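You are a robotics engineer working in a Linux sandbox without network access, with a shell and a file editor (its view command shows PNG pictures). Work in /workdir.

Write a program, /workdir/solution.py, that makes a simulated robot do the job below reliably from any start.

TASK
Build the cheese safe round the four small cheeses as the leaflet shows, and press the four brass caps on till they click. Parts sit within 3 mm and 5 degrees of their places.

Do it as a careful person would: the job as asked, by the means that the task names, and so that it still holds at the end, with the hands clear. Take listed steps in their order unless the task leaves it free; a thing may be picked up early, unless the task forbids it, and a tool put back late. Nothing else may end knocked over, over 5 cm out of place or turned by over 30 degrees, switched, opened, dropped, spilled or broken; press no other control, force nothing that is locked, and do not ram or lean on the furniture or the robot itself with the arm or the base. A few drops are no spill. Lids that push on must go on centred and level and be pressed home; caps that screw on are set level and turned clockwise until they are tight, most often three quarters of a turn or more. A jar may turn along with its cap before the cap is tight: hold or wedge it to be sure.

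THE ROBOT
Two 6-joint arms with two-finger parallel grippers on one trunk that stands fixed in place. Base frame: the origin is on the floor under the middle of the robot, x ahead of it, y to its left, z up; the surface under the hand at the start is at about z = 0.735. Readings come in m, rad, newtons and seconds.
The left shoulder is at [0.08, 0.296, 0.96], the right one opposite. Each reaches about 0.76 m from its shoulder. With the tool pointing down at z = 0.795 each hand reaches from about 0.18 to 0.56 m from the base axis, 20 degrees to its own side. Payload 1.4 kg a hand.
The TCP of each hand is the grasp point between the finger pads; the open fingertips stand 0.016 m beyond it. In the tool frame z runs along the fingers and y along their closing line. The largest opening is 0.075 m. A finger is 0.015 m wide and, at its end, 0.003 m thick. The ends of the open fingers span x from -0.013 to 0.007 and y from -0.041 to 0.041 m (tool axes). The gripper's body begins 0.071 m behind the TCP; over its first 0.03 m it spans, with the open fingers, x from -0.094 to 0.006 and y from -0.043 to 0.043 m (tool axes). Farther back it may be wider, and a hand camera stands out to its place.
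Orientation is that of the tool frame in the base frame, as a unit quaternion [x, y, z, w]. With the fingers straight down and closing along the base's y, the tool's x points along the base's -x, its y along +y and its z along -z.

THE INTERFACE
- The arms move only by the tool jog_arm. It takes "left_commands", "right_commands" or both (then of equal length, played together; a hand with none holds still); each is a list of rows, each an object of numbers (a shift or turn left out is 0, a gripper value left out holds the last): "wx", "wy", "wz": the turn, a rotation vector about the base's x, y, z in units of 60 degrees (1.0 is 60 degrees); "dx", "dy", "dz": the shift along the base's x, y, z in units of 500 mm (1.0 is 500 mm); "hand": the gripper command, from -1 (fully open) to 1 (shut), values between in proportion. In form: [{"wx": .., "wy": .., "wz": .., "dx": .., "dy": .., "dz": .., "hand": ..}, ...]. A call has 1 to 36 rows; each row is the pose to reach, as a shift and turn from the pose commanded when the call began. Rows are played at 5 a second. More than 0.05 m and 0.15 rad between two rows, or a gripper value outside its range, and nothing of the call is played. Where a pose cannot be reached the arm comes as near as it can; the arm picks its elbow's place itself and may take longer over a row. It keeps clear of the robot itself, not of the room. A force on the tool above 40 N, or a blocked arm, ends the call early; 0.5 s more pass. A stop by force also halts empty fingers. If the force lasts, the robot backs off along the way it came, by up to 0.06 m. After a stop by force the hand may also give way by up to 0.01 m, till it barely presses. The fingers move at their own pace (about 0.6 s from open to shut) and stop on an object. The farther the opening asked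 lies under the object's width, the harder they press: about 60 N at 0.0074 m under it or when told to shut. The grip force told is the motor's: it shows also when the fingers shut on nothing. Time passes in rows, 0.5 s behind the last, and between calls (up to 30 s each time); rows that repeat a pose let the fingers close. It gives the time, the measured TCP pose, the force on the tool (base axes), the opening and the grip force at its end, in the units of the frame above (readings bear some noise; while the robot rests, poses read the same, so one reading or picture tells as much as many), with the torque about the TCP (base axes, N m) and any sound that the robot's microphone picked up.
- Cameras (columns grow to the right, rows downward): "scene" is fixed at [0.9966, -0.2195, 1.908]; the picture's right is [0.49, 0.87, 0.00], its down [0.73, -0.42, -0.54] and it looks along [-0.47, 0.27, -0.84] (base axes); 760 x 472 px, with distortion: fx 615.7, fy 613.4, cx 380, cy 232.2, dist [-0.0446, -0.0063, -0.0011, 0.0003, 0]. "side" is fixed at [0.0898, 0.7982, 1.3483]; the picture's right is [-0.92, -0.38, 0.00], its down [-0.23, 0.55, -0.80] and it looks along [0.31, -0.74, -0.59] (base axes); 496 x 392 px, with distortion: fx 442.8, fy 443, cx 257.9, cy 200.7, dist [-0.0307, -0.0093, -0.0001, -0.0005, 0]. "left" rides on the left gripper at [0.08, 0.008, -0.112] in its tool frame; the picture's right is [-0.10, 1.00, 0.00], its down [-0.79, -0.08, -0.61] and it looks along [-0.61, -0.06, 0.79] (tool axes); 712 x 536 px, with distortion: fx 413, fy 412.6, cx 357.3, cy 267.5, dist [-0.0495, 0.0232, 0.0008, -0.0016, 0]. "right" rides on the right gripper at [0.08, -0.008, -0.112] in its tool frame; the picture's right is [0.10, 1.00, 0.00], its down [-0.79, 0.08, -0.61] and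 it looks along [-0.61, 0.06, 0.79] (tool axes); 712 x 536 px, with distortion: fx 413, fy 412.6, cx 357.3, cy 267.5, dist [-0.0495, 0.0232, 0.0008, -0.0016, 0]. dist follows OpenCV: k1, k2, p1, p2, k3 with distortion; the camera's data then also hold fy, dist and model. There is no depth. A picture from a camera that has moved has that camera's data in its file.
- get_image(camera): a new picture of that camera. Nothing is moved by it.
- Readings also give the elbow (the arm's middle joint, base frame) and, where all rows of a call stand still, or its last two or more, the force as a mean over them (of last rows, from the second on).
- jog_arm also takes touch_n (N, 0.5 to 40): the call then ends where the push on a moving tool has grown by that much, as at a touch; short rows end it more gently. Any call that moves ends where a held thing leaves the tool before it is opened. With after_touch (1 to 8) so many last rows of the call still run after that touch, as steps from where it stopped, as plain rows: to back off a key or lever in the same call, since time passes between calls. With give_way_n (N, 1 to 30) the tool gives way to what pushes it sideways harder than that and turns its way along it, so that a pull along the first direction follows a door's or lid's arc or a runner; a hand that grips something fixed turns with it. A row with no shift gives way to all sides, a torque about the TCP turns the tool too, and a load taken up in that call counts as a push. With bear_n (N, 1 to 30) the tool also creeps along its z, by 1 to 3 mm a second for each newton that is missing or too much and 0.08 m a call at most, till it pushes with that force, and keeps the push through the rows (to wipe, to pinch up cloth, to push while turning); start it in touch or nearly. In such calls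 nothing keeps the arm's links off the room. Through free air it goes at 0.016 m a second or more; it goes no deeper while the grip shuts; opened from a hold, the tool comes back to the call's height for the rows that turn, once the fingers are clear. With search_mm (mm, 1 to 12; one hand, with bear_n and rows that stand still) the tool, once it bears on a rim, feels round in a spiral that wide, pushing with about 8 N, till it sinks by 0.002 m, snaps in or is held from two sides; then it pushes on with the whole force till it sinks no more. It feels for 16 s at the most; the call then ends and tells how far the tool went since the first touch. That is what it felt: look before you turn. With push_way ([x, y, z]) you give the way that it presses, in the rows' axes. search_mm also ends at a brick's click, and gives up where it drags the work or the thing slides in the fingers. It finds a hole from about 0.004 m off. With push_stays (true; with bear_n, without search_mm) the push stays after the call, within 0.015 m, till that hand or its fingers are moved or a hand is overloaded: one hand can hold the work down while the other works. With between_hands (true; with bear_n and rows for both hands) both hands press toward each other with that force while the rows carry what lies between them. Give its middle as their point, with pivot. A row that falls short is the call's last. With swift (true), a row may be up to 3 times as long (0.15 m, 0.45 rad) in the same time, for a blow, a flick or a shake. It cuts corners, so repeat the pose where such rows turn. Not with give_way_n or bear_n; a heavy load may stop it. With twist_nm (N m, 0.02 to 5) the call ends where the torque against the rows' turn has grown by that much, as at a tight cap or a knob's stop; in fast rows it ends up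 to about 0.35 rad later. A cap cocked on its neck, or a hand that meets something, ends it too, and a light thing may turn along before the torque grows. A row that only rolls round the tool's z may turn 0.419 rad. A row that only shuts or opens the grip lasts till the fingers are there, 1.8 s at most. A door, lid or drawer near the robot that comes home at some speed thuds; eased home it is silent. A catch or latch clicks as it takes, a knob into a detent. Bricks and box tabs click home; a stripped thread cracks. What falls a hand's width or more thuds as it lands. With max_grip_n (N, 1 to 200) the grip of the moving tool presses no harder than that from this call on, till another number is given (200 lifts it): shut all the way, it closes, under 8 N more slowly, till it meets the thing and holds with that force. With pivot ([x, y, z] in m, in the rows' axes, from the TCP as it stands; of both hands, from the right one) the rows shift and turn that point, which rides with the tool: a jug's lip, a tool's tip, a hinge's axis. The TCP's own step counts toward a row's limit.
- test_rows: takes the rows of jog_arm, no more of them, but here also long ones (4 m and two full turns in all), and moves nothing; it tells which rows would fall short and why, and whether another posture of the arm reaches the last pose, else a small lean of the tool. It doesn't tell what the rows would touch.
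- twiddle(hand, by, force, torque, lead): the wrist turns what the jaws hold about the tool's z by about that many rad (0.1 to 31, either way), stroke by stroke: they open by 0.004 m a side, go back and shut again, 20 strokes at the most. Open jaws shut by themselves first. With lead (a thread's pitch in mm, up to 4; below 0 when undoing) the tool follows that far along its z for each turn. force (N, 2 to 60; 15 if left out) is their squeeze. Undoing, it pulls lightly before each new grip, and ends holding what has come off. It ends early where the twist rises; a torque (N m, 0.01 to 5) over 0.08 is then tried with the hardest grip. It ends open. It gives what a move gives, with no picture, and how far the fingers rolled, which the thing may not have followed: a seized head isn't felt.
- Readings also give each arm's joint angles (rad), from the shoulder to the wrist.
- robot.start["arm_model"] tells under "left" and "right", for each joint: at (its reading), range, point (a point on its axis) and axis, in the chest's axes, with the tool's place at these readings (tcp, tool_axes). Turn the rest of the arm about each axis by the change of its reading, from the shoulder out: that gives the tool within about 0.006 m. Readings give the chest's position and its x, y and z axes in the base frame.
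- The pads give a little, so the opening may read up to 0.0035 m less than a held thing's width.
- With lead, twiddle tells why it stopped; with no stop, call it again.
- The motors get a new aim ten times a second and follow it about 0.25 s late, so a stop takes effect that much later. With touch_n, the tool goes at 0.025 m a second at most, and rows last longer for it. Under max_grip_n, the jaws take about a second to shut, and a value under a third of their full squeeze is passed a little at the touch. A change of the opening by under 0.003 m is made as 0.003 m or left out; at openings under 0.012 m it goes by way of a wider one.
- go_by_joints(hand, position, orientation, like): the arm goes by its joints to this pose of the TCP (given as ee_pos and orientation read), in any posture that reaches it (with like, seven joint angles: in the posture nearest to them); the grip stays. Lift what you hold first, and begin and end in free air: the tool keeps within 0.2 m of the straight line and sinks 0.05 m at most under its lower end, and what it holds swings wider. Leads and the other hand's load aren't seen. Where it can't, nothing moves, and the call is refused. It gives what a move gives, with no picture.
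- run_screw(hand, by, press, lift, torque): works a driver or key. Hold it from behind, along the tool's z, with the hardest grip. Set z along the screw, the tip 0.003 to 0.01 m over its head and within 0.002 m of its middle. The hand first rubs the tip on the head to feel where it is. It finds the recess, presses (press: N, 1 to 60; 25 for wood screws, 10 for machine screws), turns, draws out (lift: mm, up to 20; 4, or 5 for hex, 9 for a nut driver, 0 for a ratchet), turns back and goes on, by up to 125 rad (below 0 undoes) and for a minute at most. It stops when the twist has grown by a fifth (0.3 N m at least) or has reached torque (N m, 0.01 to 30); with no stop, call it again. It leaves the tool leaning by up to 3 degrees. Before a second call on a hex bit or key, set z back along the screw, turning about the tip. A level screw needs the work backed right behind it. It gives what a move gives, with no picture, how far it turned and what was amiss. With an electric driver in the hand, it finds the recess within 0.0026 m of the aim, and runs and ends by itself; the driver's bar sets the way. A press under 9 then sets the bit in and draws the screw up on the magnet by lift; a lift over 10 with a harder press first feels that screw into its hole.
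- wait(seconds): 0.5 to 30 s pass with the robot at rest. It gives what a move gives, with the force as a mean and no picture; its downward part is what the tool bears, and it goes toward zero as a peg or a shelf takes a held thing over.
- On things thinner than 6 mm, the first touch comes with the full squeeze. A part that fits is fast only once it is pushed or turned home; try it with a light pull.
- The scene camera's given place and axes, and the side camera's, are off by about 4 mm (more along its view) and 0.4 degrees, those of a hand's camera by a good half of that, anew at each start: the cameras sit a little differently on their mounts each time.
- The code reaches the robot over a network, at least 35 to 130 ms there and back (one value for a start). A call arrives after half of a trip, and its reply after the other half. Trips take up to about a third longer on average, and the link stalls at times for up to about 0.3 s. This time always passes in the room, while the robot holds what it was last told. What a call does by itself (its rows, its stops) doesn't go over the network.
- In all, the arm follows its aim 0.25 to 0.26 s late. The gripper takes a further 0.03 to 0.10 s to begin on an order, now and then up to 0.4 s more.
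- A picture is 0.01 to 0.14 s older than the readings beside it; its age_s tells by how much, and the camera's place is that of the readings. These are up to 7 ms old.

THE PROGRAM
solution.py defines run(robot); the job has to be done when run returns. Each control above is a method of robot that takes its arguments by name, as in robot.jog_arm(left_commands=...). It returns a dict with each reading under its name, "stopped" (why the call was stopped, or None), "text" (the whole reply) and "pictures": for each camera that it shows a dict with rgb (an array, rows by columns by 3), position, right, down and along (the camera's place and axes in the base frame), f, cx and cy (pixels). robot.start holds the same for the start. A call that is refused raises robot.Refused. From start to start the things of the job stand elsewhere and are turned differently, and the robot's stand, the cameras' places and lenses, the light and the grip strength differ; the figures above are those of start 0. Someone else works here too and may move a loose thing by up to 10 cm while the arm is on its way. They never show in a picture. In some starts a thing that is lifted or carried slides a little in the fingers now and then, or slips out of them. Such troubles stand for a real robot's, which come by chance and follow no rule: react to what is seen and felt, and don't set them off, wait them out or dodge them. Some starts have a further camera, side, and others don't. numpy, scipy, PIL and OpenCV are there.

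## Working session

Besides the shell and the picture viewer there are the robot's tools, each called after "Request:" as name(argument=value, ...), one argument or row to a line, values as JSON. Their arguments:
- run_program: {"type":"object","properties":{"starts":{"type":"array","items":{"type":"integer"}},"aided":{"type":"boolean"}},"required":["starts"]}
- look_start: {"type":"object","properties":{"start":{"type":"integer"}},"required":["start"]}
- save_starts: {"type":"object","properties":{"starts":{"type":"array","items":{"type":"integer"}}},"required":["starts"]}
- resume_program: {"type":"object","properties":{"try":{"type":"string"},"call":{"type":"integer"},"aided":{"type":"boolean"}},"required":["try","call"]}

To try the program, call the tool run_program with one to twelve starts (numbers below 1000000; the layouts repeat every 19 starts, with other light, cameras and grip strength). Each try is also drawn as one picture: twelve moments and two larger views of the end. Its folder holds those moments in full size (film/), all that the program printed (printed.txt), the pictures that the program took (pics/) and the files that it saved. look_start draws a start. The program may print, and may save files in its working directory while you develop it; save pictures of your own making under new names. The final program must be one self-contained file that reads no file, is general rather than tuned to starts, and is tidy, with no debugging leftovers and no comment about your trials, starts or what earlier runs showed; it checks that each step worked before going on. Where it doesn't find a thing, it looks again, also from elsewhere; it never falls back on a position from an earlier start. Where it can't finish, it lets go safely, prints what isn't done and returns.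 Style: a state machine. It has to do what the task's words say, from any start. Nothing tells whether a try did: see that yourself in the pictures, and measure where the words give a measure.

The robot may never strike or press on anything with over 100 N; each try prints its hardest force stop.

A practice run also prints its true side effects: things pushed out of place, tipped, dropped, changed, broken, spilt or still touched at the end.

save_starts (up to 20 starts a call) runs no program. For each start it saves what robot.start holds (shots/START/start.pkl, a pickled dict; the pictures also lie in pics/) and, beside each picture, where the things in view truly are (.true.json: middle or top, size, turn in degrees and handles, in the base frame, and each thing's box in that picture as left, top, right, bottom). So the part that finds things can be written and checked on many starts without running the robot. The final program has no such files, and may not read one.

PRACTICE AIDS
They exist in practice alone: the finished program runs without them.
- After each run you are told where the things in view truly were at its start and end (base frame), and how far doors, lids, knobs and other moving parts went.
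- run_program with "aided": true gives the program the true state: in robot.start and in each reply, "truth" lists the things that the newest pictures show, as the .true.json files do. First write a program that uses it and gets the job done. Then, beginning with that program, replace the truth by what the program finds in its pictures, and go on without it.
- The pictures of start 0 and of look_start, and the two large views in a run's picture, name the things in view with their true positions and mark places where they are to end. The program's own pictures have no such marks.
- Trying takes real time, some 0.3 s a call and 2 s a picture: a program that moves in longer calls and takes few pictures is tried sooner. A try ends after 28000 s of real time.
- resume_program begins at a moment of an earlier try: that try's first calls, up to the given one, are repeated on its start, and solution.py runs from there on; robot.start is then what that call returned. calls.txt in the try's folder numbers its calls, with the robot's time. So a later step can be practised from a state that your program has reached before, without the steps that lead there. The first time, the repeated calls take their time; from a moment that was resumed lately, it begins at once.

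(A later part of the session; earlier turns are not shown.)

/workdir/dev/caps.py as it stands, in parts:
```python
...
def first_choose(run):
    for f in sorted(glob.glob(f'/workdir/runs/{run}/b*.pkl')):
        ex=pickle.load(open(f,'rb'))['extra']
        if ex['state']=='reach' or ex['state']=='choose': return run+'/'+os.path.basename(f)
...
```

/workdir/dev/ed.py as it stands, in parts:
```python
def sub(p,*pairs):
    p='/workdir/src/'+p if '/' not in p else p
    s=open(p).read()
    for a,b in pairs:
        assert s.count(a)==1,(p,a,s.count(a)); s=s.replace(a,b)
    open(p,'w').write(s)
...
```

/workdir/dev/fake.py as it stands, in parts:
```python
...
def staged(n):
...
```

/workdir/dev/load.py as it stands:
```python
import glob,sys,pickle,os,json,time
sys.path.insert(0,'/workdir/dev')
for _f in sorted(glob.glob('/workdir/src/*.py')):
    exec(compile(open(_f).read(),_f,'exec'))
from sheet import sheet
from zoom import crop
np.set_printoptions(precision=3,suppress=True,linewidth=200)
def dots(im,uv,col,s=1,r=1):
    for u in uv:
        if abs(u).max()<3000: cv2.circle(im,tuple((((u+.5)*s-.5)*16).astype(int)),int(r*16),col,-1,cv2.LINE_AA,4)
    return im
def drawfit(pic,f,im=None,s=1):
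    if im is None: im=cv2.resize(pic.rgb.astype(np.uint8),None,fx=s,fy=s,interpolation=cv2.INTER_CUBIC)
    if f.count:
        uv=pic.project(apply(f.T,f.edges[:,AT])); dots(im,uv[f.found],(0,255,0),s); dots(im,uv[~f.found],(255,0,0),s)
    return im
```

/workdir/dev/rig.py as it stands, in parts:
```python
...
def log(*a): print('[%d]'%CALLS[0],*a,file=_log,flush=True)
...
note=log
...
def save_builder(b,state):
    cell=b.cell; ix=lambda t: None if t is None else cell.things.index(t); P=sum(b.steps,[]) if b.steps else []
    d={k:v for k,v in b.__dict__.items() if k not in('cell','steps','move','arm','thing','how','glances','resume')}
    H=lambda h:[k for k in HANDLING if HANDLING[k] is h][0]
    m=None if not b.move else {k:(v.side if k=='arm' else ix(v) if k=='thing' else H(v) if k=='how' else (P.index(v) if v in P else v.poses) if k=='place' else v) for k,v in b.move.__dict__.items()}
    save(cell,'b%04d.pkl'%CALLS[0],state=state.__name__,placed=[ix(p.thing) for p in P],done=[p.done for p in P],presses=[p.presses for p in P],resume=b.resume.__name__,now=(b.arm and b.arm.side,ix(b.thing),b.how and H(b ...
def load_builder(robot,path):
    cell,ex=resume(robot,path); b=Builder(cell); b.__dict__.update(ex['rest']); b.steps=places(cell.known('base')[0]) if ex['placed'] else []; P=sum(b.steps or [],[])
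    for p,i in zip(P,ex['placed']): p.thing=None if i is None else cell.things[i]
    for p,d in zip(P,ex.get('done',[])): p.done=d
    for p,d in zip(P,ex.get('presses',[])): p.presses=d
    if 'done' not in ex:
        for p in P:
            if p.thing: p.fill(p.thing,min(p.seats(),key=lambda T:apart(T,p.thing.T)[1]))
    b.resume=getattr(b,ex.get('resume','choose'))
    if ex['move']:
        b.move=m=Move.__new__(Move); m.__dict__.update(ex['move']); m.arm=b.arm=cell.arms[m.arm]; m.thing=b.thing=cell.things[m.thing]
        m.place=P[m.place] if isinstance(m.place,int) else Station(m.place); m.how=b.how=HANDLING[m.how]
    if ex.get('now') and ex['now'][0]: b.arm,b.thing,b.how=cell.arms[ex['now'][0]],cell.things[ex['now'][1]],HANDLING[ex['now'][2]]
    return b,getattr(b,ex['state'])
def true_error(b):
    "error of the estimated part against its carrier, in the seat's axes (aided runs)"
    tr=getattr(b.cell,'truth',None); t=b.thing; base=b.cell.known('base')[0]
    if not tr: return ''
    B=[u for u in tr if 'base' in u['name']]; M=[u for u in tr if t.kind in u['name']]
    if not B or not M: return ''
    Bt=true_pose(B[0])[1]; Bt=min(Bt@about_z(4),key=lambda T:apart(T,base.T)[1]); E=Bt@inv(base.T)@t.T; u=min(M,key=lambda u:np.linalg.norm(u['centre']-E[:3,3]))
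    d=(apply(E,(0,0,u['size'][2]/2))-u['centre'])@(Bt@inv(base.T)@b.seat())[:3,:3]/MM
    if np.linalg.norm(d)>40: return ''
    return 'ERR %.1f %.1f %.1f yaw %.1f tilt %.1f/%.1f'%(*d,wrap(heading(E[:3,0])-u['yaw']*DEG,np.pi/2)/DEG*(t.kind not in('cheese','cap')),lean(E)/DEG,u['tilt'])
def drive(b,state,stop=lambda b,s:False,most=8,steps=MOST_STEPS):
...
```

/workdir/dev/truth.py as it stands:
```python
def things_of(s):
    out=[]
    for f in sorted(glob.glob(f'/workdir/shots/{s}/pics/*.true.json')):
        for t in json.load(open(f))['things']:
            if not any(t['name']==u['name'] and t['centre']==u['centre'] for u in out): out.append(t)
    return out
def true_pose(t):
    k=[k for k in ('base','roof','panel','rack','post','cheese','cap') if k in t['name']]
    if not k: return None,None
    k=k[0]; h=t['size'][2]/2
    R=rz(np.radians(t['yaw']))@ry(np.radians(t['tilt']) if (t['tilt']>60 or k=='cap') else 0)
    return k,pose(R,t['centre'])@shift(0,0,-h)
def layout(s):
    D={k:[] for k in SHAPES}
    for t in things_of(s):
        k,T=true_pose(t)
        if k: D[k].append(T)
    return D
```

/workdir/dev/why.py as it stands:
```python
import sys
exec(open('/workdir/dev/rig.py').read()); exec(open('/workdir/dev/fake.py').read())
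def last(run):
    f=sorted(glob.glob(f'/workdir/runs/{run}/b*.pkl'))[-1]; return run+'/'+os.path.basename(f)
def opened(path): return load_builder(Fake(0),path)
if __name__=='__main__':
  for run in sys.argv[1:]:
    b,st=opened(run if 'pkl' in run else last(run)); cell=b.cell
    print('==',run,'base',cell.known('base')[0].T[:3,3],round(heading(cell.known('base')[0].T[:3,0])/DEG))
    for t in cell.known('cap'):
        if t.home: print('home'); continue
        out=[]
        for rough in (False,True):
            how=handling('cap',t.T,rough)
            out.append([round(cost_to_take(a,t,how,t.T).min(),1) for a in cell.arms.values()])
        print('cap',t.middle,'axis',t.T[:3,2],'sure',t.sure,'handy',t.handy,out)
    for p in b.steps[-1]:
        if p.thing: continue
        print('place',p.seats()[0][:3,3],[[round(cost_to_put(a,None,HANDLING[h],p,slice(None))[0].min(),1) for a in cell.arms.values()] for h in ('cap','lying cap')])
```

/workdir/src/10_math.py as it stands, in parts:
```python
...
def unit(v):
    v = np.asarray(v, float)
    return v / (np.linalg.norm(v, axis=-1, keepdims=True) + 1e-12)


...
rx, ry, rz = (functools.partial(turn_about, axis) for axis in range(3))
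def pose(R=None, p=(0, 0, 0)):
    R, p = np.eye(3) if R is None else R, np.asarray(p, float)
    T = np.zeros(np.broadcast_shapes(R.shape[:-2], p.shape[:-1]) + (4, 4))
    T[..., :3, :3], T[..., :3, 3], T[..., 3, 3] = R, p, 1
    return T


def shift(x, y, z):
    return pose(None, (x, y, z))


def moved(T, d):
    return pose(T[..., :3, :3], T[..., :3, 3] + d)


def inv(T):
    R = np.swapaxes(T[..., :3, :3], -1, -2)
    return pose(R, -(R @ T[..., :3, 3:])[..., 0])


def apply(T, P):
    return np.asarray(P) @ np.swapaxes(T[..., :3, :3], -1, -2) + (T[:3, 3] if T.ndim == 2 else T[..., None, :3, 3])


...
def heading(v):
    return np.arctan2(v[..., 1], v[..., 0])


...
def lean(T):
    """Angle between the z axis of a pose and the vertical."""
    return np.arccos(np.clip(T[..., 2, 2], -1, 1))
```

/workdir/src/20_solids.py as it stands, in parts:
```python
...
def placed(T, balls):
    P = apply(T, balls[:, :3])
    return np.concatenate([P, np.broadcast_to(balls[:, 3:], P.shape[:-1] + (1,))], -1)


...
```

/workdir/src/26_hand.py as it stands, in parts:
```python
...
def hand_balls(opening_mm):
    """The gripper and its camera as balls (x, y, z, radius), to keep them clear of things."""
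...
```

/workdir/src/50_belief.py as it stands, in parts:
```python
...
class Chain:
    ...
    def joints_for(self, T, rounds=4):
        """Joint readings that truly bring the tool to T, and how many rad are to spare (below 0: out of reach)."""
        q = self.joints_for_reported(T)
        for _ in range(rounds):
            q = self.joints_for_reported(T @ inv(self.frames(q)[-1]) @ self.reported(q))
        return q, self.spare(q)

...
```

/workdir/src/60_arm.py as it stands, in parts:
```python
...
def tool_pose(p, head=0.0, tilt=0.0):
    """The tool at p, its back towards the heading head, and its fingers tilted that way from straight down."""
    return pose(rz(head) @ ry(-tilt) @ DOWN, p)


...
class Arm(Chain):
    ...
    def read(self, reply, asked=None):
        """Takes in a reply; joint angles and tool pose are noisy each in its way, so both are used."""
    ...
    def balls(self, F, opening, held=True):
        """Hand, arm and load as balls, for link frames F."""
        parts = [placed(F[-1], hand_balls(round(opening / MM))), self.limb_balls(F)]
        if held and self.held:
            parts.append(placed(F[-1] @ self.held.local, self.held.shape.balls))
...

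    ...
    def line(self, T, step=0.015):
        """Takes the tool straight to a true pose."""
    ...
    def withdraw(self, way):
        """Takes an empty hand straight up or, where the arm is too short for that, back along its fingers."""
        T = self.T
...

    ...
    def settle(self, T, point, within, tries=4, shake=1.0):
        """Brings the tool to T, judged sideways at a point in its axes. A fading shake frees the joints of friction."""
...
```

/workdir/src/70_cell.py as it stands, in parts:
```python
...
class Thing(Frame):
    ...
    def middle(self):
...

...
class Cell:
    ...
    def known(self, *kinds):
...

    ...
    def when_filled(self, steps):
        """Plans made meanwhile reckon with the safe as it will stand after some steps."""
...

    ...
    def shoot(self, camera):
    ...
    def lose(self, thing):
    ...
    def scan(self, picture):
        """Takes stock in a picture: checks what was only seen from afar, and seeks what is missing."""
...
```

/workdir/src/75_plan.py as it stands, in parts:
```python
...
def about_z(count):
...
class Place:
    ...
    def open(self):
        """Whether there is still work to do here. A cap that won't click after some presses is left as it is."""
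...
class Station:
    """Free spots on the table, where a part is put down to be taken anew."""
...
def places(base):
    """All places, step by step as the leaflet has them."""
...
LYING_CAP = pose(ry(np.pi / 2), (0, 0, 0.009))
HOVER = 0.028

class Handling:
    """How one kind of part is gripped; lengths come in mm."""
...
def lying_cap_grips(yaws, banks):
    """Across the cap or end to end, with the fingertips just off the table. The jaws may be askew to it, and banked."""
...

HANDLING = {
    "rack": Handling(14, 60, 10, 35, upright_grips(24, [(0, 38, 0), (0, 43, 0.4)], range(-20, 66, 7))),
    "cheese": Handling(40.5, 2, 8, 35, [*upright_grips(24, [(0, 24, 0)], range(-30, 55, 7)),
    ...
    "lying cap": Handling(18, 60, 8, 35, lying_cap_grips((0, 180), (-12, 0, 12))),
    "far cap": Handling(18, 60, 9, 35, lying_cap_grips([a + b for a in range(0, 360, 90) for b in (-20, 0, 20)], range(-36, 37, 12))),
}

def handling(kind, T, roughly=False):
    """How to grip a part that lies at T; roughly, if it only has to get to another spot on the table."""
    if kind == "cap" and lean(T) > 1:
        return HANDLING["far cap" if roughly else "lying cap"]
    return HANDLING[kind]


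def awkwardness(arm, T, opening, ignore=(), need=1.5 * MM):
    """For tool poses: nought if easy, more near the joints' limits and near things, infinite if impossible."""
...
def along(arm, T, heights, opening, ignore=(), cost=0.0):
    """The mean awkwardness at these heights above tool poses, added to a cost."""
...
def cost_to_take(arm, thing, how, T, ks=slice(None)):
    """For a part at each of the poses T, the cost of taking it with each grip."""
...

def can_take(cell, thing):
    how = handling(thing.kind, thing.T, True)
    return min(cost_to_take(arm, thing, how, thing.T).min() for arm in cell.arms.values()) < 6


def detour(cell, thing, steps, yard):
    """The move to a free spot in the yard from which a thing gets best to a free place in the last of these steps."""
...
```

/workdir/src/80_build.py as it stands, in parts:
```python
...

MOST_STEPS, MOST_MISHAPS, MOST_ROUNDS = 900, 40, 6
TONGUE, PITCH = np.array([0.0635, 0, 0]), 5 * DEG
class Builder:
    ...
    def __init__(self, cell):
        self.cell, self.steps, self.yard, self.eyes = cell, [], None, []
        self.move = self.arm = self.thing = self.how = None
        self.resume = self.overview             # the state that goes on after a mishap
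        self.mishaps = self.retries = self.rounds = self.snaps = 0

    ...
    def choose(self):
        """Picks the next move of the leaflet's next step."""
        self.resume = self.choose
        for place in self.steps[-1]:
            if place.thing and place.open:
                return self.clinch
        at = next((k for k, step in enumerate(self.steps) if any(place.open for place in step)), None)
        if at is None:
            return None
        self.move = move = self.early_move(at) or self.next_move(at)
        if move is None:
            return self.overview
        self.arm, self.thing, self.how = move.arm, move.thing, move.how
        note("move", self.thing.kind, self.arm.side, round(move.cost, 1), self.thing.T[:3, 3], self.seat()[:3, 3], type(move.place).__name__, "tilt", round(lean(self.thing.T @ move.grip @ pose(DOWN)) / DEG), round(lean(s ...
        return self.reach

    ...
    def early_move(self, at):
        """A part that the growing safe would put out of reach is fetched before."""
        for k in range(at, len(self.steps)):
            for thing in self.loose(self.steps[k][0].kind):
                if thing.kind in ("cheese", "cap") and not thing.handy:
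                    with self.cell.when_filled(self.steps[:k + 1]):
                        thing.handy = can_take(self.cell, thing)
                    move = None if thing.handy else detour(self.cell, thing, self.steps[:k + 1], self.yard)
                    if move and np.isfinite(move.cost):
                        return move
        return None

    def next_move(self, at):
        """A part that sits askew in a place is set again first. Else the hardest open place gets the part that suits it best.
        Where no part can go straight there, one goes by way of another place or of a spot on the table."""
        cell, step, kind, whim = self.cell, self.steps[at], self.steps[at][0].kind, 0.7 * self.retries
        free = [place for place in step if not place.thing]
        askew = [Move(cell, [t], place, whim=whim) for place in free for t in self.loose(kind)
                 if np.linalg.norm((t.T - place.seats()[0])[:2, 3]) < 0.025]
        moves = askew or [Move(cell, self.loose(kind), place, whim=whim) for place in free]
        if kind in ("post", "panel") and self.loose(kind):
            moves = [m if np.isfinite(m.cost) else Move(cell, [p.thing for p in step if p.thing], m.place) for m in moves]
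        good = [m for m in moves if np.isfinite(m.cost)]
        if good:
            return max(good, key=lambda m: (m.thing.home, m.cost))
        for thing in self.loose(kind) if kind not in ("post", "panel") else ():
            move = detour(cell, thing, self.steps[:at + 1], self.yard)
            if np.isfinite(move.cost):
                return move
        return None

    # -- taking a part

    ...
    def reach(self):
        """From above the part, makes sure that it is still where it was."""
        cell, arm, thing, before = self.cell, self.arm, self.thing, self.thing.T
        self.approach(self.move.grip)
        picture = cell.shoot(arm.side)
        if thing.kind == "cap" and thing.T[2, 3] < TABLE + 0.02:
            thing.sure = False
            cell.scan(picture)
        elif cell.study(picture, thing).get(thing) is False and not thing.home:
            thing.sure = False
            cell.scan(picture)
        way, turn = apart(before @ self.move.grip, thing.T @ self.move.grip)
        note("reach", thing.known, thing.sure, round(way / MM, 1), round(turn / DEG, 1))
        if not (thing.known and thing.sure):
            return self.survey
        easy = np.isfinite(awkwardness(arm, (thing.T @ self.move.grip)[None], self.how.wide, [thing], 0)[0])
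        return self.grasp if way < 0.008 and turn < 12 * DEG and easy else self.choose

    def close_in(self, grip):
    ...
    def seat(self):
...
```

View /workdir/v/a.png

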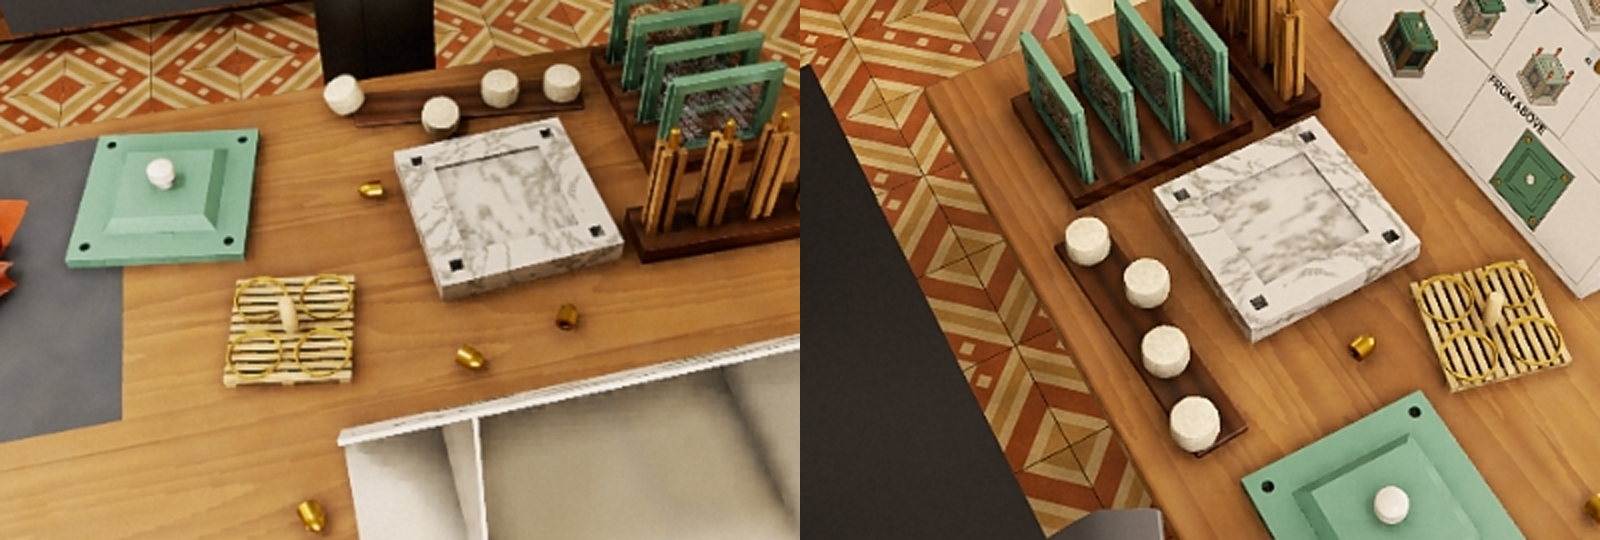

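```bash
cd /workdir && export OMP_NUM_THREADS=1; cat > /tmp/n.py <<'E'
__name__='x'
import sys; sys.argv=sys.argv[:1]
exec(open('/workdir/dev/caps.py').read())
def fam(yaws,banks,depths):
    tips = hand_balls(34)[hand_balls(34)[:, 2] > 0]
    for yaw, bank, tilt, depth in itertools.product(yaws, banks, range(35, 66, 2),depths):
        square = 90 * round(yaw / 90)
        T = pose(rx(bank * DEG) @ ry(-tilt * DEG) @ DOWN, (0, 0, 0.009)) @ shift(0, 0, -depth*MM)
        low = placed(T, tips)
        T = moved(T, UP * max(0, 0.002 - (low[:, 2] - low[:, 3]).min()))
        frames = [inv(LYING_CAP) @ pose(rz(a * DEG), (0.012 if square % 180 else 0.009, 0, 0)) for a in (yaw, square)]
        if bank == 0 or square % 180 == 0: yield frames[0]@T,(yaw-square,square,bank,tilt,depth,apply(inv(T),(0,0,.009))*1e3)
F=list(fam([a+b for a in range(0,360,90) for b in range(-30,31,10)],range(-36,37,6),(9,12,15,18)))
Gs=np.array([f[0] for f in F]); P=np.array([f[1][:5] for f in F])
for run in ('026_start27','026_start28'):
    b,st=opened(first_choose(run)); cell=b.cell
    t=max(cell.known('cap'),key=lambda t:t.middle[0]); arm=cell.right; print(run,t.middle)
    C=awkwardness(arm,t.T@Gs,.034,[t]); ok=np.isfinite(C)
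    for depth in (9,12,15,18):
        I=np.where(ok&(P[:,4]==depth))[0]; I=I[np.argsort(np.abs(P[I,2])+.5*np.abs(P[I,0])+C[I])][:4]
        for i in I:
            q,s=arm.joints_for(t.T@Gs[i]); B=arm.balls(arm.frames(q[None]),.034)
            print('  ',P[i],'centre in tool',F[i][1][5],'C %.1f spare %.2f floor %.1f'%(C[i],s,(B[...,2]-B[...,3]-TABLE).min()*1e3))
E
python3 /tmp/n.py
```

```text
026_start27 [ 0.76 -0.18  0.74]
   [-30 180  36  49   9] centre in tool [ 6.61 -6.37 14.75] C 1.6 spare 0.19 floor 2.9
   [-30 180  36  47   9] centre in tool [ 6.41 -6.37 14.98] C 2.8 spare 0.06 floor 2.9
   [ 30 180 -24  55  12] centre in tool [ 4.96  2.7  15.47] C 2.1 spare 0.20 floor -0.7
   [-30 180  30  49  12] centre in tool [ 5.18 -3.96 16.5 ] C 2.6 spare 0.08 floor 2.8
   [-30 180  36  49  12] centre in tool [ 5.64 -5.43 16.9 ] C 1.2 spare 0.24 floor 2.9
   [-30 180  36  47  12] centre in tool [ 5.43 -5.4  17.07] C 2.4 spare 0.14 floor 2.9
   [ 30 180 -24  55  15] centre in tool [ 3.79  2.06 17.65] C 1.5 spare 0.25 floor -0.7
   [ 30 180 -24  53  15] centre in tool [ 3.6   2.01 17.71] C 2.5 spare 0.16 floor 2.9
   [-30 180  30  49  15] centre in tool [ 4.07 -3.11 18.54] C 1.8 spare 0.15 floor 2.8
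   [-30 180  36  49  15] centre in tool [ 4.67 -4.5  19.06] C 1.2 spare 0.29 floor 2.8
   [ 30 180 -18  55  18] centre in tool [ 1.38  0.55 18.97] C 3.2 spare 0.08 floor -1.2
   [ 30 180 -24  55  18] centre in tool [ 2.61  1.42 19.83] C 1.3 spare 0.29 floor -0.7
   [ 30 180 -24  53  18] centre in tool [ 2.4   1.34 19.8 ] C 1.8 spare 0.22 floor 2.9
   [-30 180  30  49  18] centre in tool [ 2.95 -2.26 20.57] C 1.8 spare 0.21 floor 2.8
026_start28 [ 0.75 -0.13  0.74]
   [  0 180  36  47   9] centre in tool [ 6.41 -6.37 14.98] C 1.2 spare 0.23 floor 1.0
   [  0 180  36  49   9] centre in tool [ 6.61 -6.37 14.75] C 1.4 spare 0.26 floor 1.0
   [  0 180  36  45   9] centre in tool [ 6.2  -6.37 15.2 ] C 1.5 spare 0.19 floor 1.0
   [ 10 180  30  49   9] centre in tool [ 6.3  -4.82 14.47] C 2.5 spare 0.15 floor 1.0
   [  0 180  36  47  12] centre in tool [ 5.43 -5.4  17.07] C 1.0 spare 0.27 floor 1.0
   [  0 180  36  49  12] centre in tool [ 5.64 -5.43 16.9 ] C 1.2 spare 0.30 floor 1.0
   [  0 180  36  45  12] centre in tool [ 5.22 -5.36 17.22] C 1.3 spare 0.24 floor 1.0
   [ 10 180  30  47  12] centre in tool [ 4.98 -3.93 16.65] C 2.8 spare 0.13 floor 1.0
   [ 20 180  24  49  15] centre in tool [ 3.22 -1.9  17.8 ] C 2.7 spare 0.09 floor 1.0
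   [  0 180  36  49  15] centre in tool [ 4.67 -4.5  19.06] C 1.2 spare 0.34 floor 1.0
   [  0 180  36  47  15] centre in tool [ 4.45 -4.42 19.15] C 1.4 spare 0.31 floor 1.0
   [  0 180  36  45  15] centre in tool [ 4.23 -4.35 19.23] C 1.9 spare 0.28 floor 1.0
   [-30 270   0  55  18] centre in tool [ 0.  0. 18.] C 2.0 spare 0.20 floor -1.3
   [  0 180  30  49  18] centre in tool [ 2.95 -2.26 20.57] C 2.6 spare 0.09 floor 1.0
   [ 20 180  24  49  18] centre in tool [ 1.98 -1.17 19.72] C 2.1 spare 0.16 floor 1.0
   [  0 180  36  49  18] centre in tool [ 3.7  -3.56 21.21] C 1.3 spare 0.37 floor 1.0
```

```bash
cd /workdir && export OMP_NUM_THREADS=1; cat > /tmp/n.py <<'E'
__name__='x'
import sys; sys.argv=sys.argv[:1]
exec(open('/workdir/dev/caps.py').read())
F={'b12':Handling(18,60,8,35,lying_cap_grips([a+b for a in range(0,360,90) for b in range(-30,31,10)],(-12,0,12))),'b36':HANDLING['far cap']}
def cells():
    for n in (22,23,24,25,26,27,28,30,32,34,35,36):
        b,st=opened(first_choose('026_start%d'%n)); yield n,b.cell
    for n in (0,1,2,7,10,12,14,18): yield n,staged(n)[0]
for n,cell in cells():
    steps=places(cell.known('base')[0])
    for t in cell.known('cap'):
        if t.middle[1]>.4: continue
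        c=lambda how:min(cost_to_take(a,t,how,t.T).min() for a in cell.arms.values())
        now=[c(h) for h in F.values()]
        with cell.when_filled(steps): late=[c(h) for h in F.values()]
        if late[0]>3: print(n,n%19,'base',cell.known('base')[0].T[:2,3],'cap',t.middle[:2],'axis %.0f'%(heading(t.T[:3,2])/DEG),'now',np.array(now),'late',np.array(late),flush=True)
E
python3 /tmp/n.py
```

```text
22 3 base [0.48 0.05] cap [0.63 0.05] axis 99 now [1.75 1.75] late [inf inf]
23 4 base [0.46 0.13] cap [0.59 0.11] axis -7 now [0.37 0.37] late [inf inf]
27 8 base [0.49 0.05] cap [0.63 0.08] axis 147 now [0.63 0.63] late [ inf 4.54]
27 8 base [0.49 0.05] cap [ 0.76 -0.18] axis -168 now [inf inf] late [ inf 4.89]
28 9 base [0.48 0.12] cap [ 0.75 -0.13] axis 140 now [ inf 5.48] late [inf 4.3]
2 2 base [0.48 0.11] cap [0.61 0.12] axis -172 now [0.45 0.45] late [inf inf]
```

```bash
cd /workdir && export OMP_NUM_THREADS=1; cat > /tmp/e.py <<'E'
exec(open('/workdir/dev/ed.py').read())
sub('75_plan.py',
('''HANDLING = {
''','''def raking_grips():
    """For a thing at the origin: the fingers lie over it, and their tips reach down beyond it."""
    tips = hand_balls(12)[hand_balls(12)[:, 2] > 0.012]
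    for turn, tilt, roll in itertools.product(about_z(24), range(20, 69, 4), range(-90, 91, 30)):
        T = tool_pose((0, 0, 0), 0, tilt * DEG) @ pose(rz(roll * DEG))
        ends = placed(T, tips)
        low = ends[ends[:, 2] < ends[:, 2].min() + 0.005]
        grip = turn @ moved(T, (0.02 - low[:, 0].mean(), -low[:, 1].mean(), 0.008 - low[:, 2].min()))
        yield grip, grip, (tilt / 40) ** 2 + abs(roll) / 120


HANDLING = {
'''),
('''    "far cap": Handling(18, 60, 9, 35, lying_cap_grips([a + b for a in range(0, 360, 90) for b in (-20, 0, 20)], range(-36, 37, 12))),
''','''    "awkward cap": Handling(18, 60, 9, 35, lying_cap_grips([a + b for a in range(0, 360, 90) for b in range(-20, 21, 10)], (-12, 0, 12))),
    "far cap": Handling(12, 60, 0, 35, raking_grips()),
'''),
('HANDLING["far cap" if roughly else "lying cap"]','HANDLING["awkward cap" if roughly else "lying cap"]'),
('''def can_take(cell, thing):''','''class Stroke:
    """The easiest way to rake a cap that no grip can take towards an arm's shoulder."""

    def __init__(self, cell, thing, whim):
        self.cost, self.place, self.thing, self.how = np.inf, None, thing, HANDLING["far cap"]
        T = moved(self.how.grips, (*thing.middle[:2], TABLE))
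        ways = -T[:, :3, 2] * (1, 1, 0) / np.linalg.norm(T[:, :2, 2], axis=1)[:, None]
        for arm in cell.arms.values():
            cost = self.how.costs + 8 * (1 - ways @ unit((arm.root - thing.middle) * (1, 1, 0))) + cell.rng.uniform(0, whim, len(T))
            cost = along(arm, T, (0, 0.025, 0.05), self.how.wide, [thing], cost)
            cost = along(arm, moved(T, STROKE * ways), (0, 0.04), self.how.wide, [thing], cost)
            k = cost.argmin()
            if cost[k] < self.cost:
                self.cost, self.arm, self.grip, self.way = cost[k], arm, inv(thing.T) @ T[k], STROKE * ways[k]


def can_take(cell, thing):'''),
('HOVER = 0.028','HOVER, STROKE = 0.028, 0.045'))
sub('80_build.py',
('''                    move = None if thing.handy else detour(self.cell, thing, self.steps[:k + 1], self.yard)
                    if move and np.isfinite(move.cost):
                        return move
''','''                    if not thing.handy and can_take(self.cell, thing):
                        move = detour(self.cell, thing, self.steps[:k + 1], self.yard)
                        if np.isfinite(move.cost):
                            return move
'''),
('''        Where no part can go straight there, one goes by way of another place or of a spot on the table."""''',
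'''        Where no part can go straight there, one goes by way of another place or of a spot on the table, or is raked nearer."""'''),
('''            if np.isfinite(move.cost):
                return move
        return None

    # -- taking''','''            if not np.isfinite(move.cost) and kind == "cap" and self.strokes < MOST_STROKES:
                move = Stroke(cell, thing, whim + 0.2 * self.strokes)
            if np.isfinite(move.cost):
                return move
        return None

    # -- taking'''),
('MOST_STEPS, MOST_MISHAPS, MOST_ROUNDS = 900, 40, 6','MOST_STEPS, MOST_MISHAPS, MOST_ROUNDS, MOST_STROKES = 900, 40, 6, 8'),
('self.mishaps = self.retries = self.rounds = self.snaps = 0','self.mishaps = self.retries = self.rounds = self.strokes = self.snaps = 0'),
('''        note("move", self.thing.kind, self.arm.side, round(move.cost, 1), self.thing.T[:3, 3], self.seat()[:3, 3], type(move.place).__name__, "tilt", round(lean(self.thing.T @ move.grip @ pose(DOWN)) / DEG), round(lean(self.seat() @ move.hold @ pose(DOWN)) / DEG), move.grip[:3, 3] / MM, move.short)
''','''        note(*describe(self))
'''),
('''        return self.grasp if way < 0.008 and turn < 12 * DEG and easy else self.choose
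''','''        if not (way < 0.008 and turn < 12 * DEG and easy):
            return self.choose
        return self.grasp if self.move.place else self.rake

    def rake(self):
        """Draws a cap over the table under the fingers, and looks where it has got to."""
        cell, arm, T = self.cell, self.arm, self.thing.T @ self.move.grip
        self.strokes, self.resume = self.strokes + 1, self.survey
        arm.line(moved(T, UP * 0.016))
        arm.settle(moved(T, UP * 0.016), np.zeros(3), 2 * MM, 2, 0.7)
        cell.lose(self.thing)
        arm.line(T, 0.006)
        note("rake", (arm.T - T)[:3, 3] / MM, arm.force)
        arm.line(moved(T, self.move.way), 0.005)
        note("raked", (arm.T - T)[:3, 3] / MM, arm.force)
        arm.withdraw(0.05)
        cell.scan(cell.shoot(arm.side))
        return self.survey
'''))
sub('dev/rig.py',('''def true_error(b):''','''def describe(b):
    m=b.move; a=["move",b.thing.kind,b.arm.side,round(m.cost,1),b.thing.T[:3,3],type(m.place).__name__,"tilt",round(lean(b.thing.T@m.grip@pose(DOWN))/DEG)]
    return a+([round(lean(b.seat()@m.hold@pose(DOWN))/DEG),b.seat()[:3,3],m.grip[:3,3]/MM,m.short] if m.place else ['STROKE',m.way*1e3,'bank',np.arcsin((b.thing.T@m.grip)[2,1])/DEG])
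def true_error(b):'''),
("(P.index(v) if v in P else v.poses) if k=='place'","(P.index(v) if v in P else v and v.poses) if k=='place'"),
("m.place=P[m.place] if isinstance(m.place,int) else Station(m.place)","m.place=P[m.place] if isinstance(m.place,int) else None if m.place is None else Station(m.place)"))
E
python3 /tmp/e.py; grep -n "def moved" -A8 src/10_math.py; cat > /tmp/n.py <<'E'
__name__='x'
import sys; sys.argv=sys.argv[:1]
exec(open('/workdir/dev/caps.py').read())
for run in ('026_start27','026_start28'):
    b,st=opened(first_choose(run)); cell=b.cell; print(first_choose(run))
    t=max(cell.known('cap'),key=lambda t:t.middle[0]); t.T0=t.T
    for d in (0,.02,.03,.04):
      t.local=moved(t.T0,(d,0,0))
      t0=time.time(); b.move=m=Stroke(cell,t,0); b.thing=t
      if np.isfinite(m.cost): b.arm=m.arm; print(*describe(b),time.time()-t0)
    for d in (0,.01,.02,.03,.04):
      t.local=moved(t.T0,(-d,0,0)); how=HANDLING['awkward cap']; print(d,cost_to_take(cell.right,t,how,t.T).min())
E
python3 /tmp/n.py
```

```text
41:def moved(T, d):
42-    return pose(T[..., :3, :3], T[..., :3, 3] + d)
43-
44-
45-def inv(T):
46-    R = np.swapaxes(T[..., :3, :3], -1, -2)
47-    return pose(R, -(R @ T[..., :3, 3:])[..., 0])
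48-
49-
026_start27/b0147.pkl
move cap right 3.4 [ 0.78 -0.17  0.74] NoneType tilt 60 STROKE [-45.  -0.   0.] bank 59.99999999999956 0.06327319145202637
move cap right 5.3 [ 0.8  -0.17  0.74] NoneType tilt 68 STROKE [-45.  -0.   0.] bank 67.99999999999939 0.048485755920410156
0 inf
0.01 4.294955110971112
0.02 2.985165892826766
0.03 2.8552528957958456
0.04 1.7341118155348778
026_start28/b0014.pkl
move cap right 3.2 [ 0.76 -0.14  0.74] NoneType tilt 56 STROKE [-45.  -0.   0.] bank 56.00000000000013 0.07269716262817383
0 inf
0.01 inf
0.02 inf
0.03 3.3894406128742487
0.04 2.935498892998746
```

```bash
cd /workdir && cat > solution.py <<'E'
exec(open('/workdir/dev/rig.py').read())
def run(robot):
    n=27 if abs(robot.start['clock']-float(open('/workdir/dev/clock27.txt').read()))<1 else 28
    b,st=load_builder(robot,{27:'026_start27/b0147.pkl',28:'026_start28/b0014.pkl'}[n]); cell=b.cell; b.strokes=0
    b.early_move=lambda at:None
    def next_move(at):
        t=max(cell.known('cap'),key=lambda t:t.middle[0]); log('cap',t.middle,heading(t.T[:3,2])/DEG)
        if t.middle[0]<.68: raise SystemExit
        m=detour(cell,t,b.steps,b.yard)
        return m if np.isfinite(m.cost) else Stroke(cell,t,0)
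    b.next_move=next_move
    try: drive(b,b.choose,most=3,steps=25)
    except SystemExit: pass
    print(''.join(l for l in open('log.txt') if 'look' not in l))
E
grep -n "^ *147\b" runs/026_start27/calls.txt | cut -c1-150; sed -n 1,3p runs/026_start27/calls.txt | cut -c1-200; sed -n 12,16p runs/026_start28/calls.txt | cut -c1-200
```

```text
147:147 358.8 s get_image
1 8.4 s go_by_joints
2 11.0 s jog_arm
3 11.8 s go_by_joints
12 32.9 s get_image
13 36.9 s jog_arm
14 37.0 s get_image
15 46.0 s jog_arm
16 48.6 s jog_arm
```

```bash
cd /workdir && echo 358.8 > dev/clock27.txt
```

```text
(no output)
```

Request:
resume_program(
  try="026_start28",
  call=14,
  aided=true,
)

```text
start 28: the program crashed; ended at 37 s after 0 calls; force stops 0; side effects: none; picture: runs/030_start28/film.png
truly, at the start (base frame, m): marble base middle [0.487, 0.122, 0.749], turned -89.0 degrees; grooved post middle [0.575, 0.415, 0.815], turned -90.0 degrees; grooved post middle [0.575, 0.363, 0.815], turned -90.0 degrees; grooved post middle [0.575, 0.311, 0.815], turned -90.0 degrees; grooved post middle [0.575, 0.259, 0.815], turned -90.0 degrees; slatted rack middle [0.589, -0.059, 0.759], turned -106.0 degrees; small round cheese middle [0.319, 0.192, 0.756], turned -87.0 degrees; small round cheese middle [0.344, 0.124, 0.756], turned 120.0 degrees; small round cheese middle [0.326, 0.053, 0.756], turned 53.0 degrees; small round cheese middle [0.315, -0.02, 0.756], turned 108.0 degrees; mesh panel middle [0.353, 0.319, 0.794], turned -90.0 degrees; mesh panel middle [0.403, 0.32, 0.794], turned -90.0 degrees; mesh panel middle [0.453, 0.32, 0.794], turned -90.0 degrees; mesh panel middle [0.503, 0.32, 0.794], turned -90.0 degrees; green roof middle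 [0.407, -0.167, 0.759], turned -2.0 degrees; brass acorn cap middle [0.481, -0.023, 0.744], turned 19.0 degrees
truly, at the end (base frame, m): marble base middle [0.487, 0.122, 0.749], turned -89.0 degrees; grooved post middle [0.575, 0.415, 0.815], turned -90.0 degrees; grooved post middle [0.575, 0.363, 0.815], turned -90.0 degrees; grooved post middle [0.575, 0.311, 0.815], turned -90.0 degrees; grooved post middle [0.575, 0.259, 0.815], turned -90.0 degrees; slatted rack middle [0.589, -0.059, 0.759], turned -106.0 degrees; small round cheese middle [0.319, 0.192, 0.756], turned -87.0 degrees; small round cheese middle [0.344, 0.124, 0.756], turned 120.0 degrees; small round cheese middle [0.326, 0.053, 0.756], turned 53.0 degrees; small round cheese middle [0.315, -0.02, 0.756], turned 108.0 degrees; mesh panel middle [0.353, 0.319, 0.794], turned -90.0 degrees; mesh panel middle [0.403, 0.32, 0.794], turned -90.0 degrees; mesh panel middle [0.453, 0.32, 0.794], turned -90.0 degrees; mesh panel middle [0.503, 0.32, 0.794], turned -90.0 degrees; green roof middle [0.407, -0.167, 0.759], turned -2.0 degrees; brass acorn cap middle [0.481, -0.023, 0.744], turned 19.0 degrees
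Traceback (most recent call last):
  File "solution.py", line 12, in run
    try: drive(b,b.choose,most=3,steps=25)
         ~~~~~^^^^^^^^^^^^^^^^^^^^^^^^^^^^
  File "<string>", line 114, in drive
  File "<string>", line 84, in save_builder
  File "<string>", line 50, in save
AttributeError: Can't get local object 'run.<locals>.<lambda>'
```

Request:
resume_program(
  try="026_start27",
  call=147,
  aided=true,
)

```text
start 27: the program crashed; ended at 359 s after 0 calls; force stops 0; side effects: none; picture: runs/031_start27/film.png
truly, at the start (base frame, m): marble base middle [0.497, 0.056, 0.749], turned 94.0 degrees; grooved post middle [0.568, 0.346, 0.815], turned -91.0 degrees; grooved post middle [0.567, 0.294, 0.815], turned -91.0 degrees; grooved post middle [0.565, 0.242, 0.815], turned -91.0 degrees; grooved post middle [0.564, 0.19, 0.815], turned -91.0 degrees; slatted rack middle [0.592, -0.167, 0.759], turned -100.0 degrees; small round cheese middle [0.343, 0.164, 0.756], turned -96.0 degrees; small round cheese middle [0.335, 0.094, 0.756], turned -26.0 degrees; small round cheese middle [0.363, 0.021, 0.753], turned -117.0 degrees; small round cheese middle [0.303, -0.076, 0.753], turned 149.0 degrees; mesh panel middle [0.314, 0.289, 0.794], turned -89.0 degrees; mesh panel middle [0.364, 0.29, 0.794], turned -89.0 degrees; mesh panel middle [0.414, 0.291, 0.794], turned -89.0 degrees; mesh panel middle [0.464, 0.292, 0.794], turned -89.0 degrees; green roof middle [0.399, -0.273, 0.759], turned -10.0 degrees; brass acorn cap middle [0.663, -0.016, 0.744], turned 51.0 degrees
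truly, at the end (base frame, m): marble base middle [0.497, 0.056, 0.749], turned 94.0 degrees; grooved post middle [0.568, 0.346, 0.815], turned -91.0 degrees; grooved post middle [0.567, 0.294, 0.815], turned -91.0 degrees; grooved post middle [0.565, 0.242, 0.815], turned -91.0 degrees; grooved post middle [0.564, 0.19, 0.815], turned -91.0 degrees; slatted rack middle [0.592, -0.167, 0.759], turned -100.0 degrees; small round cheese middle [0.343, 0.164, 0.756], turned -96.0 degrees; small round cheese middle [0.335, 0.094, 0.756], turned -26.0 degrees; small round cheese middle [0.363, 0.021, 0.753], turned -117.0 degrees; small round cheese middle [0.303, -0.076, 0.753], turned 149.0 degrees; mesh panel middle [0.314, 0.289, 0.794], turned -89.0 degrees; mesh panel middle [0.364, 0.29, 0.794], turned -89.0 degrees; mesh panel middle [0.414, 0.291, 0.794], turned -89.0 degrees; mesh panel middle [0.464, 0.292, 0.794], turned -89.0 degrees; green roof middle [0.399, -0.273, 0.759], turned -10.0 degrees; brass acorn cap middle [0.663, -0.016, 0.744], turned 51.0 degrees
Traceback (most recent call last):
  File "solution.py", line 12, in run
    try: drive(b,b.choose,most=3,steps=25)
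         ~~~~~^^^^^^^^^^^^^^^^^^^^^^^^^^^^
  File "<string>", line 114, in drive
  File "<string>", line 84, in save_builder
  File "<string>", line 50, in save
AttributeError: Can't get local object 'run.<locals>.<lambda>'
```

```bash
cd /workdir && sed -i 's/b.early_move=lambda at:None/Builder.early_move=lambda b,at:None/; s/def next_move(at)/def next_move(b,at)/; s/b.next_move=next_move/Builder.next_move=next_move/' solution.py
```

```text
(no output)
```

Request:
resume_program(
  try="026_start28",
  call=14,
  aided=true,
)

```text
start 28: the program ran to its end; ended at 107 s after 30 calls; force stops 0; side effects: none; picture: runs/032_start28/film.png
truly, at the start (base frame, m): marble base middle [0.487, 0.122, 0.749], turned -89.0 degrees; grooved post middle [0.575, 0.415, 0.815], turned -90.0 degrees; grooved post middle [0.575, 0.363, 0.815], turned -90.0 degrees; grooved post middle [0.575, 0.311, 0.815], turned -90.0 degrees; grooved post middle [0.575, 0.259, 0.815], turned -90.0 degrees; slatted rack middle [0.589, -0.059, 0.759], turned -106.0 degrees; small round cheese middle [0.319, 0.192, 0.756], turned -87.0 degrees; small round cheese middle [0.344, 0.124, 0.756], turned 120.0 degrees; small round cheese middle [0.326, 0.053, 0.756], turned 53.0 degrees; small round cheese middle [0.315, -0.02, 0.756], turned 108.0 degrees; mesh panel middle [0.353, 0.319, 0.794], turned -90.0 degrees; mesh panel middle [0.403, 0.32, 0.794], turned -90.0 degrees; mesh panel middle [0.453, 0.32, 0.794], turned -90.0 degrees; mesh panel middle [0.503, 0.32, 0.794], turned -90.0 degrees; green roof middle [0.407, -0.167, 0.759], turned -2.0 degrees; brass acorn cap middle [0.481, -0.023, 0.744], turned 19.0 degrees
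truly, at the end (base frame, m): marble base middle [0.487, 0.122, 0.749], turned -89.0 degrees; grooved post middle [0.575, 0.415, 0.815], turned -90.0 degrees; grooved post middle [0.575, 0.363, 0.815], turned -90.0 degrees; grooved post middle [0.575, 0.311, 0.815], turned -90.0 degrees; grooved post middle [0.575, 0.259, 0.815], turned -90.0 degrees; slatted rack middle [0.589, -0.059, 0.759], turned -106.0 degrees; small round cheese middle [0.319, 0.192, 0.756], turned -87.0 degrees; small round cheese middle [0.344, 0.124, 0.756], turned 120.0 degrees; small round cheese middle [0.326, 0.053, 0.756], turned 53.0 degrees; small round cheese middle [0.315, -0.02, 0.756], turned 108.0 degrees; mesh panel middle [0.353, 0.319, 0.794], turned -90.0 degrees; mesh panel middle [0.403, 0.32, 0.794], turned -90.0 degrees; mesh panel middle [0.453, 0.32, 0.794], turned -90.0 degrees; mesh panel middle [0.503, 0.32, 0.794], turned -90.0 degrees; green roof middle [0.407, -0.167, 0.759], turned -2.0 degrees; brass acorn cap middle [0.481, -0.023, 0.744], turned 19.0 degrees
[14] == choose
[14] cap [ 0.75 -0.13  0.74] 139.96680250151658
[14] move cap right 3.2 [ 0.76 -0.14  0.74] NoneType tilt 56 STROKE [-45.  -0.   0.] bank 56.00000000000013
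[14] == reach
[17]   again cap [ 0.75 -0.13  0.74]
[17]   found cap [ 0.75 -0.13  0.74] 1.38
[17] reach True True 3.3 1.7
[17] == rake
[21] rake [ 2.84 -1.3   5.99] [-5.05 -1.47  2.11]
[22] raked [-40.17  -1.08   6.43] [ 4.79  0.58 -0.94]
[24]   found cap [ 0.71 -0.13  0.74] 1.41
[24] == survey
[26]   again cap [ 0.71 -0.13  0.74]
[26]   found cap [ 0.71 -0.13  0.74] 1.42
[26] == survey
[26] == choose
[26] cap [ 0.71 -0.13  0.74] 139.3198601797511
[26] move cap right 5.6 [ 0.72 -0.14  0.74] Station tilt 50 50 [ 0.39 -0.05  0.74] [-7.22  6.79 13.2 ] 0.001
[26] == reach
[29]   again cap [ 0.71 -0.13  0.74]
[29]   found cap [ 0.71 -0.13  0.74] 1.37
[29] reach True True 2.7 0.8
[29] == grasp
[33] grasp miss [ 0.03 -0.61  0.08] opening 23.3 53.9
[35] in hand [-0.78  0.21  0.66  0.57  0.06 -0.56]
[35] == set_down
[42]   found cap [ 0.38 -0.04  0.74] 1.47
[42] == survey
[44]   again cap [ 0.38 -0.04  0.74]
[44]   found cap [ 0.38 -0.04  0.74] 1.32
[44] == survey
[44] == choose
[44] cap [ 0.65 -0.21  0.74] -129.11753192290954
```

Request:
resume_program(
  try="026_start27",
  call=147,
  aided=true,
)

```text
start 27: the program crashed; ended at 397 s after 11 calls; force stops 0; side effects: none; picture: runs/033_start27/film.png
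truly, at the start (base frame, m): marble base middle [0.497, 0.056, 0.749], turned 94.0 degrees; grooved post middle [0.568, 0.346, 0.815], turned -91.0 degrees; grooved post middle [0.567, 0.294, 0.815], turned -91.0 degrees; grooved post middle [0.565, 0.242, 0.815], turned -91.0 degrees; grooved post middle [0.564, 0.19, 0.815], turned -91.0 degrees; slatted rack middle [0.592, -0.167, 0.759], turned -100.0 degrees; small round cheese middle [0.343, 0.164, 0.756], turned -96.0 degrees; small round cheese middle [0.335, 0.094, 0.756], turned -26.0 degrees; small round cheese middle [0.363, 0.021, 0.753], turned -117.0 degrees; small round cheese middle [0.303, -0.076, 0.753], turned 149.0 degrees; mesh panel middle [0.314, 0.289, 0.794], turned -89.0 degrees; mesh panel middle [0.364, 0.29, 0.794], turned -89.0 degrees; mesh panel middle [0.414, 0.291, 0.794], turned -89.0 degrees; mesh panel middle [0.464, 0.292, 0.794], turned -89.0 degrees; green roof middle [0.399, -0.273, 0.759], turned -10.0 degrees; brass acorn cap middle [0.663, -0.016, 0.744], turned 51.0 degrees
truly, at the end (base frame, m): marble base middle [0.497, 0.056, 0.749], turned 94.0 degrees; grooved post middle [0.568, 0.346, 0.815], turned -91.0 degrees; grooved post middle [0.567, 0.294, 0.815], turned -91.0 degrees; grooved post middle [0.565, 0.242, 0.815], turned -91.0 degrees; grooved post middle [0.564, 0.19, 0.815], turned -91.0 degrees; slatted rack middle [0.592, -0.167, 0.759], turned -100.0 degrees; small round cheese middle [0.343, 0.164, 0.756], turned -96.0 degrees; small round cheese middle [0.335, 0.094, 0.756], turned -26.0 degrees; small round cheese middle [0.363, 0.021, 0.753], turned -117.0 degrees; small round cheese middle [0.303, -0.076, 0.753], turned 149.0 degrees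; mesh panel middle [0.314, 0.289, 0.794], turned -89.0 degrees; mesh panel middle [0.364, 0.29, 0.794], turned -89.0 degrees; mesh panel middle [0.414, 0.291, 0.794], turned -89.0 degrees; mesh panel middle [0.464, 0.292, 0.794], turned -89.0 degrees; green roof middle [0.399, -0.273, 0.759], turned -10.0 degrees; brass acorn cap middle [0.663, -0.016, 0.744], turned 51.0 degrees
Traceback (most recent call last):
  File "solution.py", line 12, in run
    try: drive(b,b.choose,most=3,steps=25)
         ~~~~~^^^^^^^^^^^^^^^^^^^^^^^^^^^^
  File "<string>", line 116, in drive
  File "/workdir/src/80_build.py", line 91, in choose
    self.arm, self.thing, self.how = move.arm, move.thing, move.how
                                     ^^^^^^^^
AttributeError: 'Stroke' object has no attribute 'arm'
```

```bash
cd /workdir && cut -c1-200 runs/033_start27/log.txt; ls runs/033_start27; cat dev/show.py; python3 dev/show.py 033_start27 150 155 156 157 158
```

```text
[147] == choose
[147] cap [ 0.76 -0.18  0.74] -167.84829433426626
[147] move cap right 3.4 [ 0.78 -0.17  0.74] NoneType tilt 60 STROKE [-45.  -0.   0.] bank 59.99999999999956
[147] == reach
[151] look right 0.0s 
[151]   again cap [ 0.76 -0.18  0.74]
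[151]   found cap [ 0.78 -0.17  0.74] 1.42
[151] reach True False 12.8 173.9
[151] == survey
[153] look right 0.0s 
[153]   again cap [ 0.78 -0.17  0.74]
[153]   found cap [ 0.77 -0.18  0.74] 1.23
[153] == survey
[153] == choose
[153] cap [ 0.77 -0.18  0.74] -163.23945259745943
[153] move cap right 3.9 [ 0.78 -0.17  0.74] NoneType tilt 60 STROKE [-45.  -0.   0.] bank 60.00000000000104
[153] == reach
[156] look right 0.0s 
[156] reach True False 0.0 0.0
[156] == survey
[158] look right 0.1s rack0 n187 s0.77 x1 d1.1,0.2,0.5 r0.1
[158]   again cap [ 0.77 -0.18  0.74]
[158]   found cap [ 0.77 -0.17  0.74] 1.27
[158] == survey
[158] == choose
[158] cap [ 0.77 -0.17  0.74] 16.942148801449022
b0147.pkl
b0151.pkl
b0153.pkl
b0156.pkl
b0158.pkl
calls.txt
film
film.png
l0151.jpg
l0153.jpg
l0156.jpg
l0158.jpg
log.txt
pics
printed.txt
s0151.pkl
s0153.pkl
s0156.pkl
s0158.pkl
solution.py
import sys,glob,cv2,numpy as np
# show.py RUN n n n ... : sheet of look overlays
d=sorted(glob.glob('/workdir/runs/%s*'%sys.argv[1]),key=lambda s:(s.endswith(sys.argv[1]),s))[-1]; ims=[]
for n in sys.argv[2:]:
    im=cv2.imread('%s/l%04d.jpg'%(d,int(n))); im=cv2.resize(im,(800,602),interpolation=cv2.INTER_AREA); cv2.putText(im,n,(5,20),0,.7,(0,255,255),2); ims.append(im)
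c=1 if len(ims)==1 else 2 if len(ims)<5 else 3
while len(ims)%c: ims.append(ims[0]*0)
S=np.vstack([np.hstack(ims[i:i+c]) for i in range(0,len(ims),c)]); s=min(1,1500/S.shape[1])
cv2.imwrite('/workdir/v/a.png',cv2.resize(S,None,fx=s,fy=s,interpolation=cv2.INTER_AREA))[ WARN:0@0.013] global loadsave.cpp:275 findDecoder imread_('/workdir/runs/033_start27/l0150.jpg'): can't open/read file: check file path/integrity
Traceback (most recent call last):
  File "/workdir/dev/show.py", line 5, in <module>
    im=cv2.imread('%s/l%04d.jpg'%(d,int(n))); im=cv2.resize(im,(800,602),interpolation=cv2.INTER_AREA); cv2.putText(im,n,(5,20),0,.7,(0,255,255),2); ims.append(im)
                                                 ~~~~~~~~~~^^^^^^^^^^^^^^^^^^^^^^^^^^^^^^^^^^^^^^^^^^^
cv2.error: OpenCV(4.12.0) /io/opencv/modules/imgproc/src/resize.cpp:4208: error: (-215:Assertion failed) !ssize.empty() in function 'resize'
```

```bash
cd /workdir && python3 dev/show.py 033_start27 151 153 156 158
```

```text
(no output)
```

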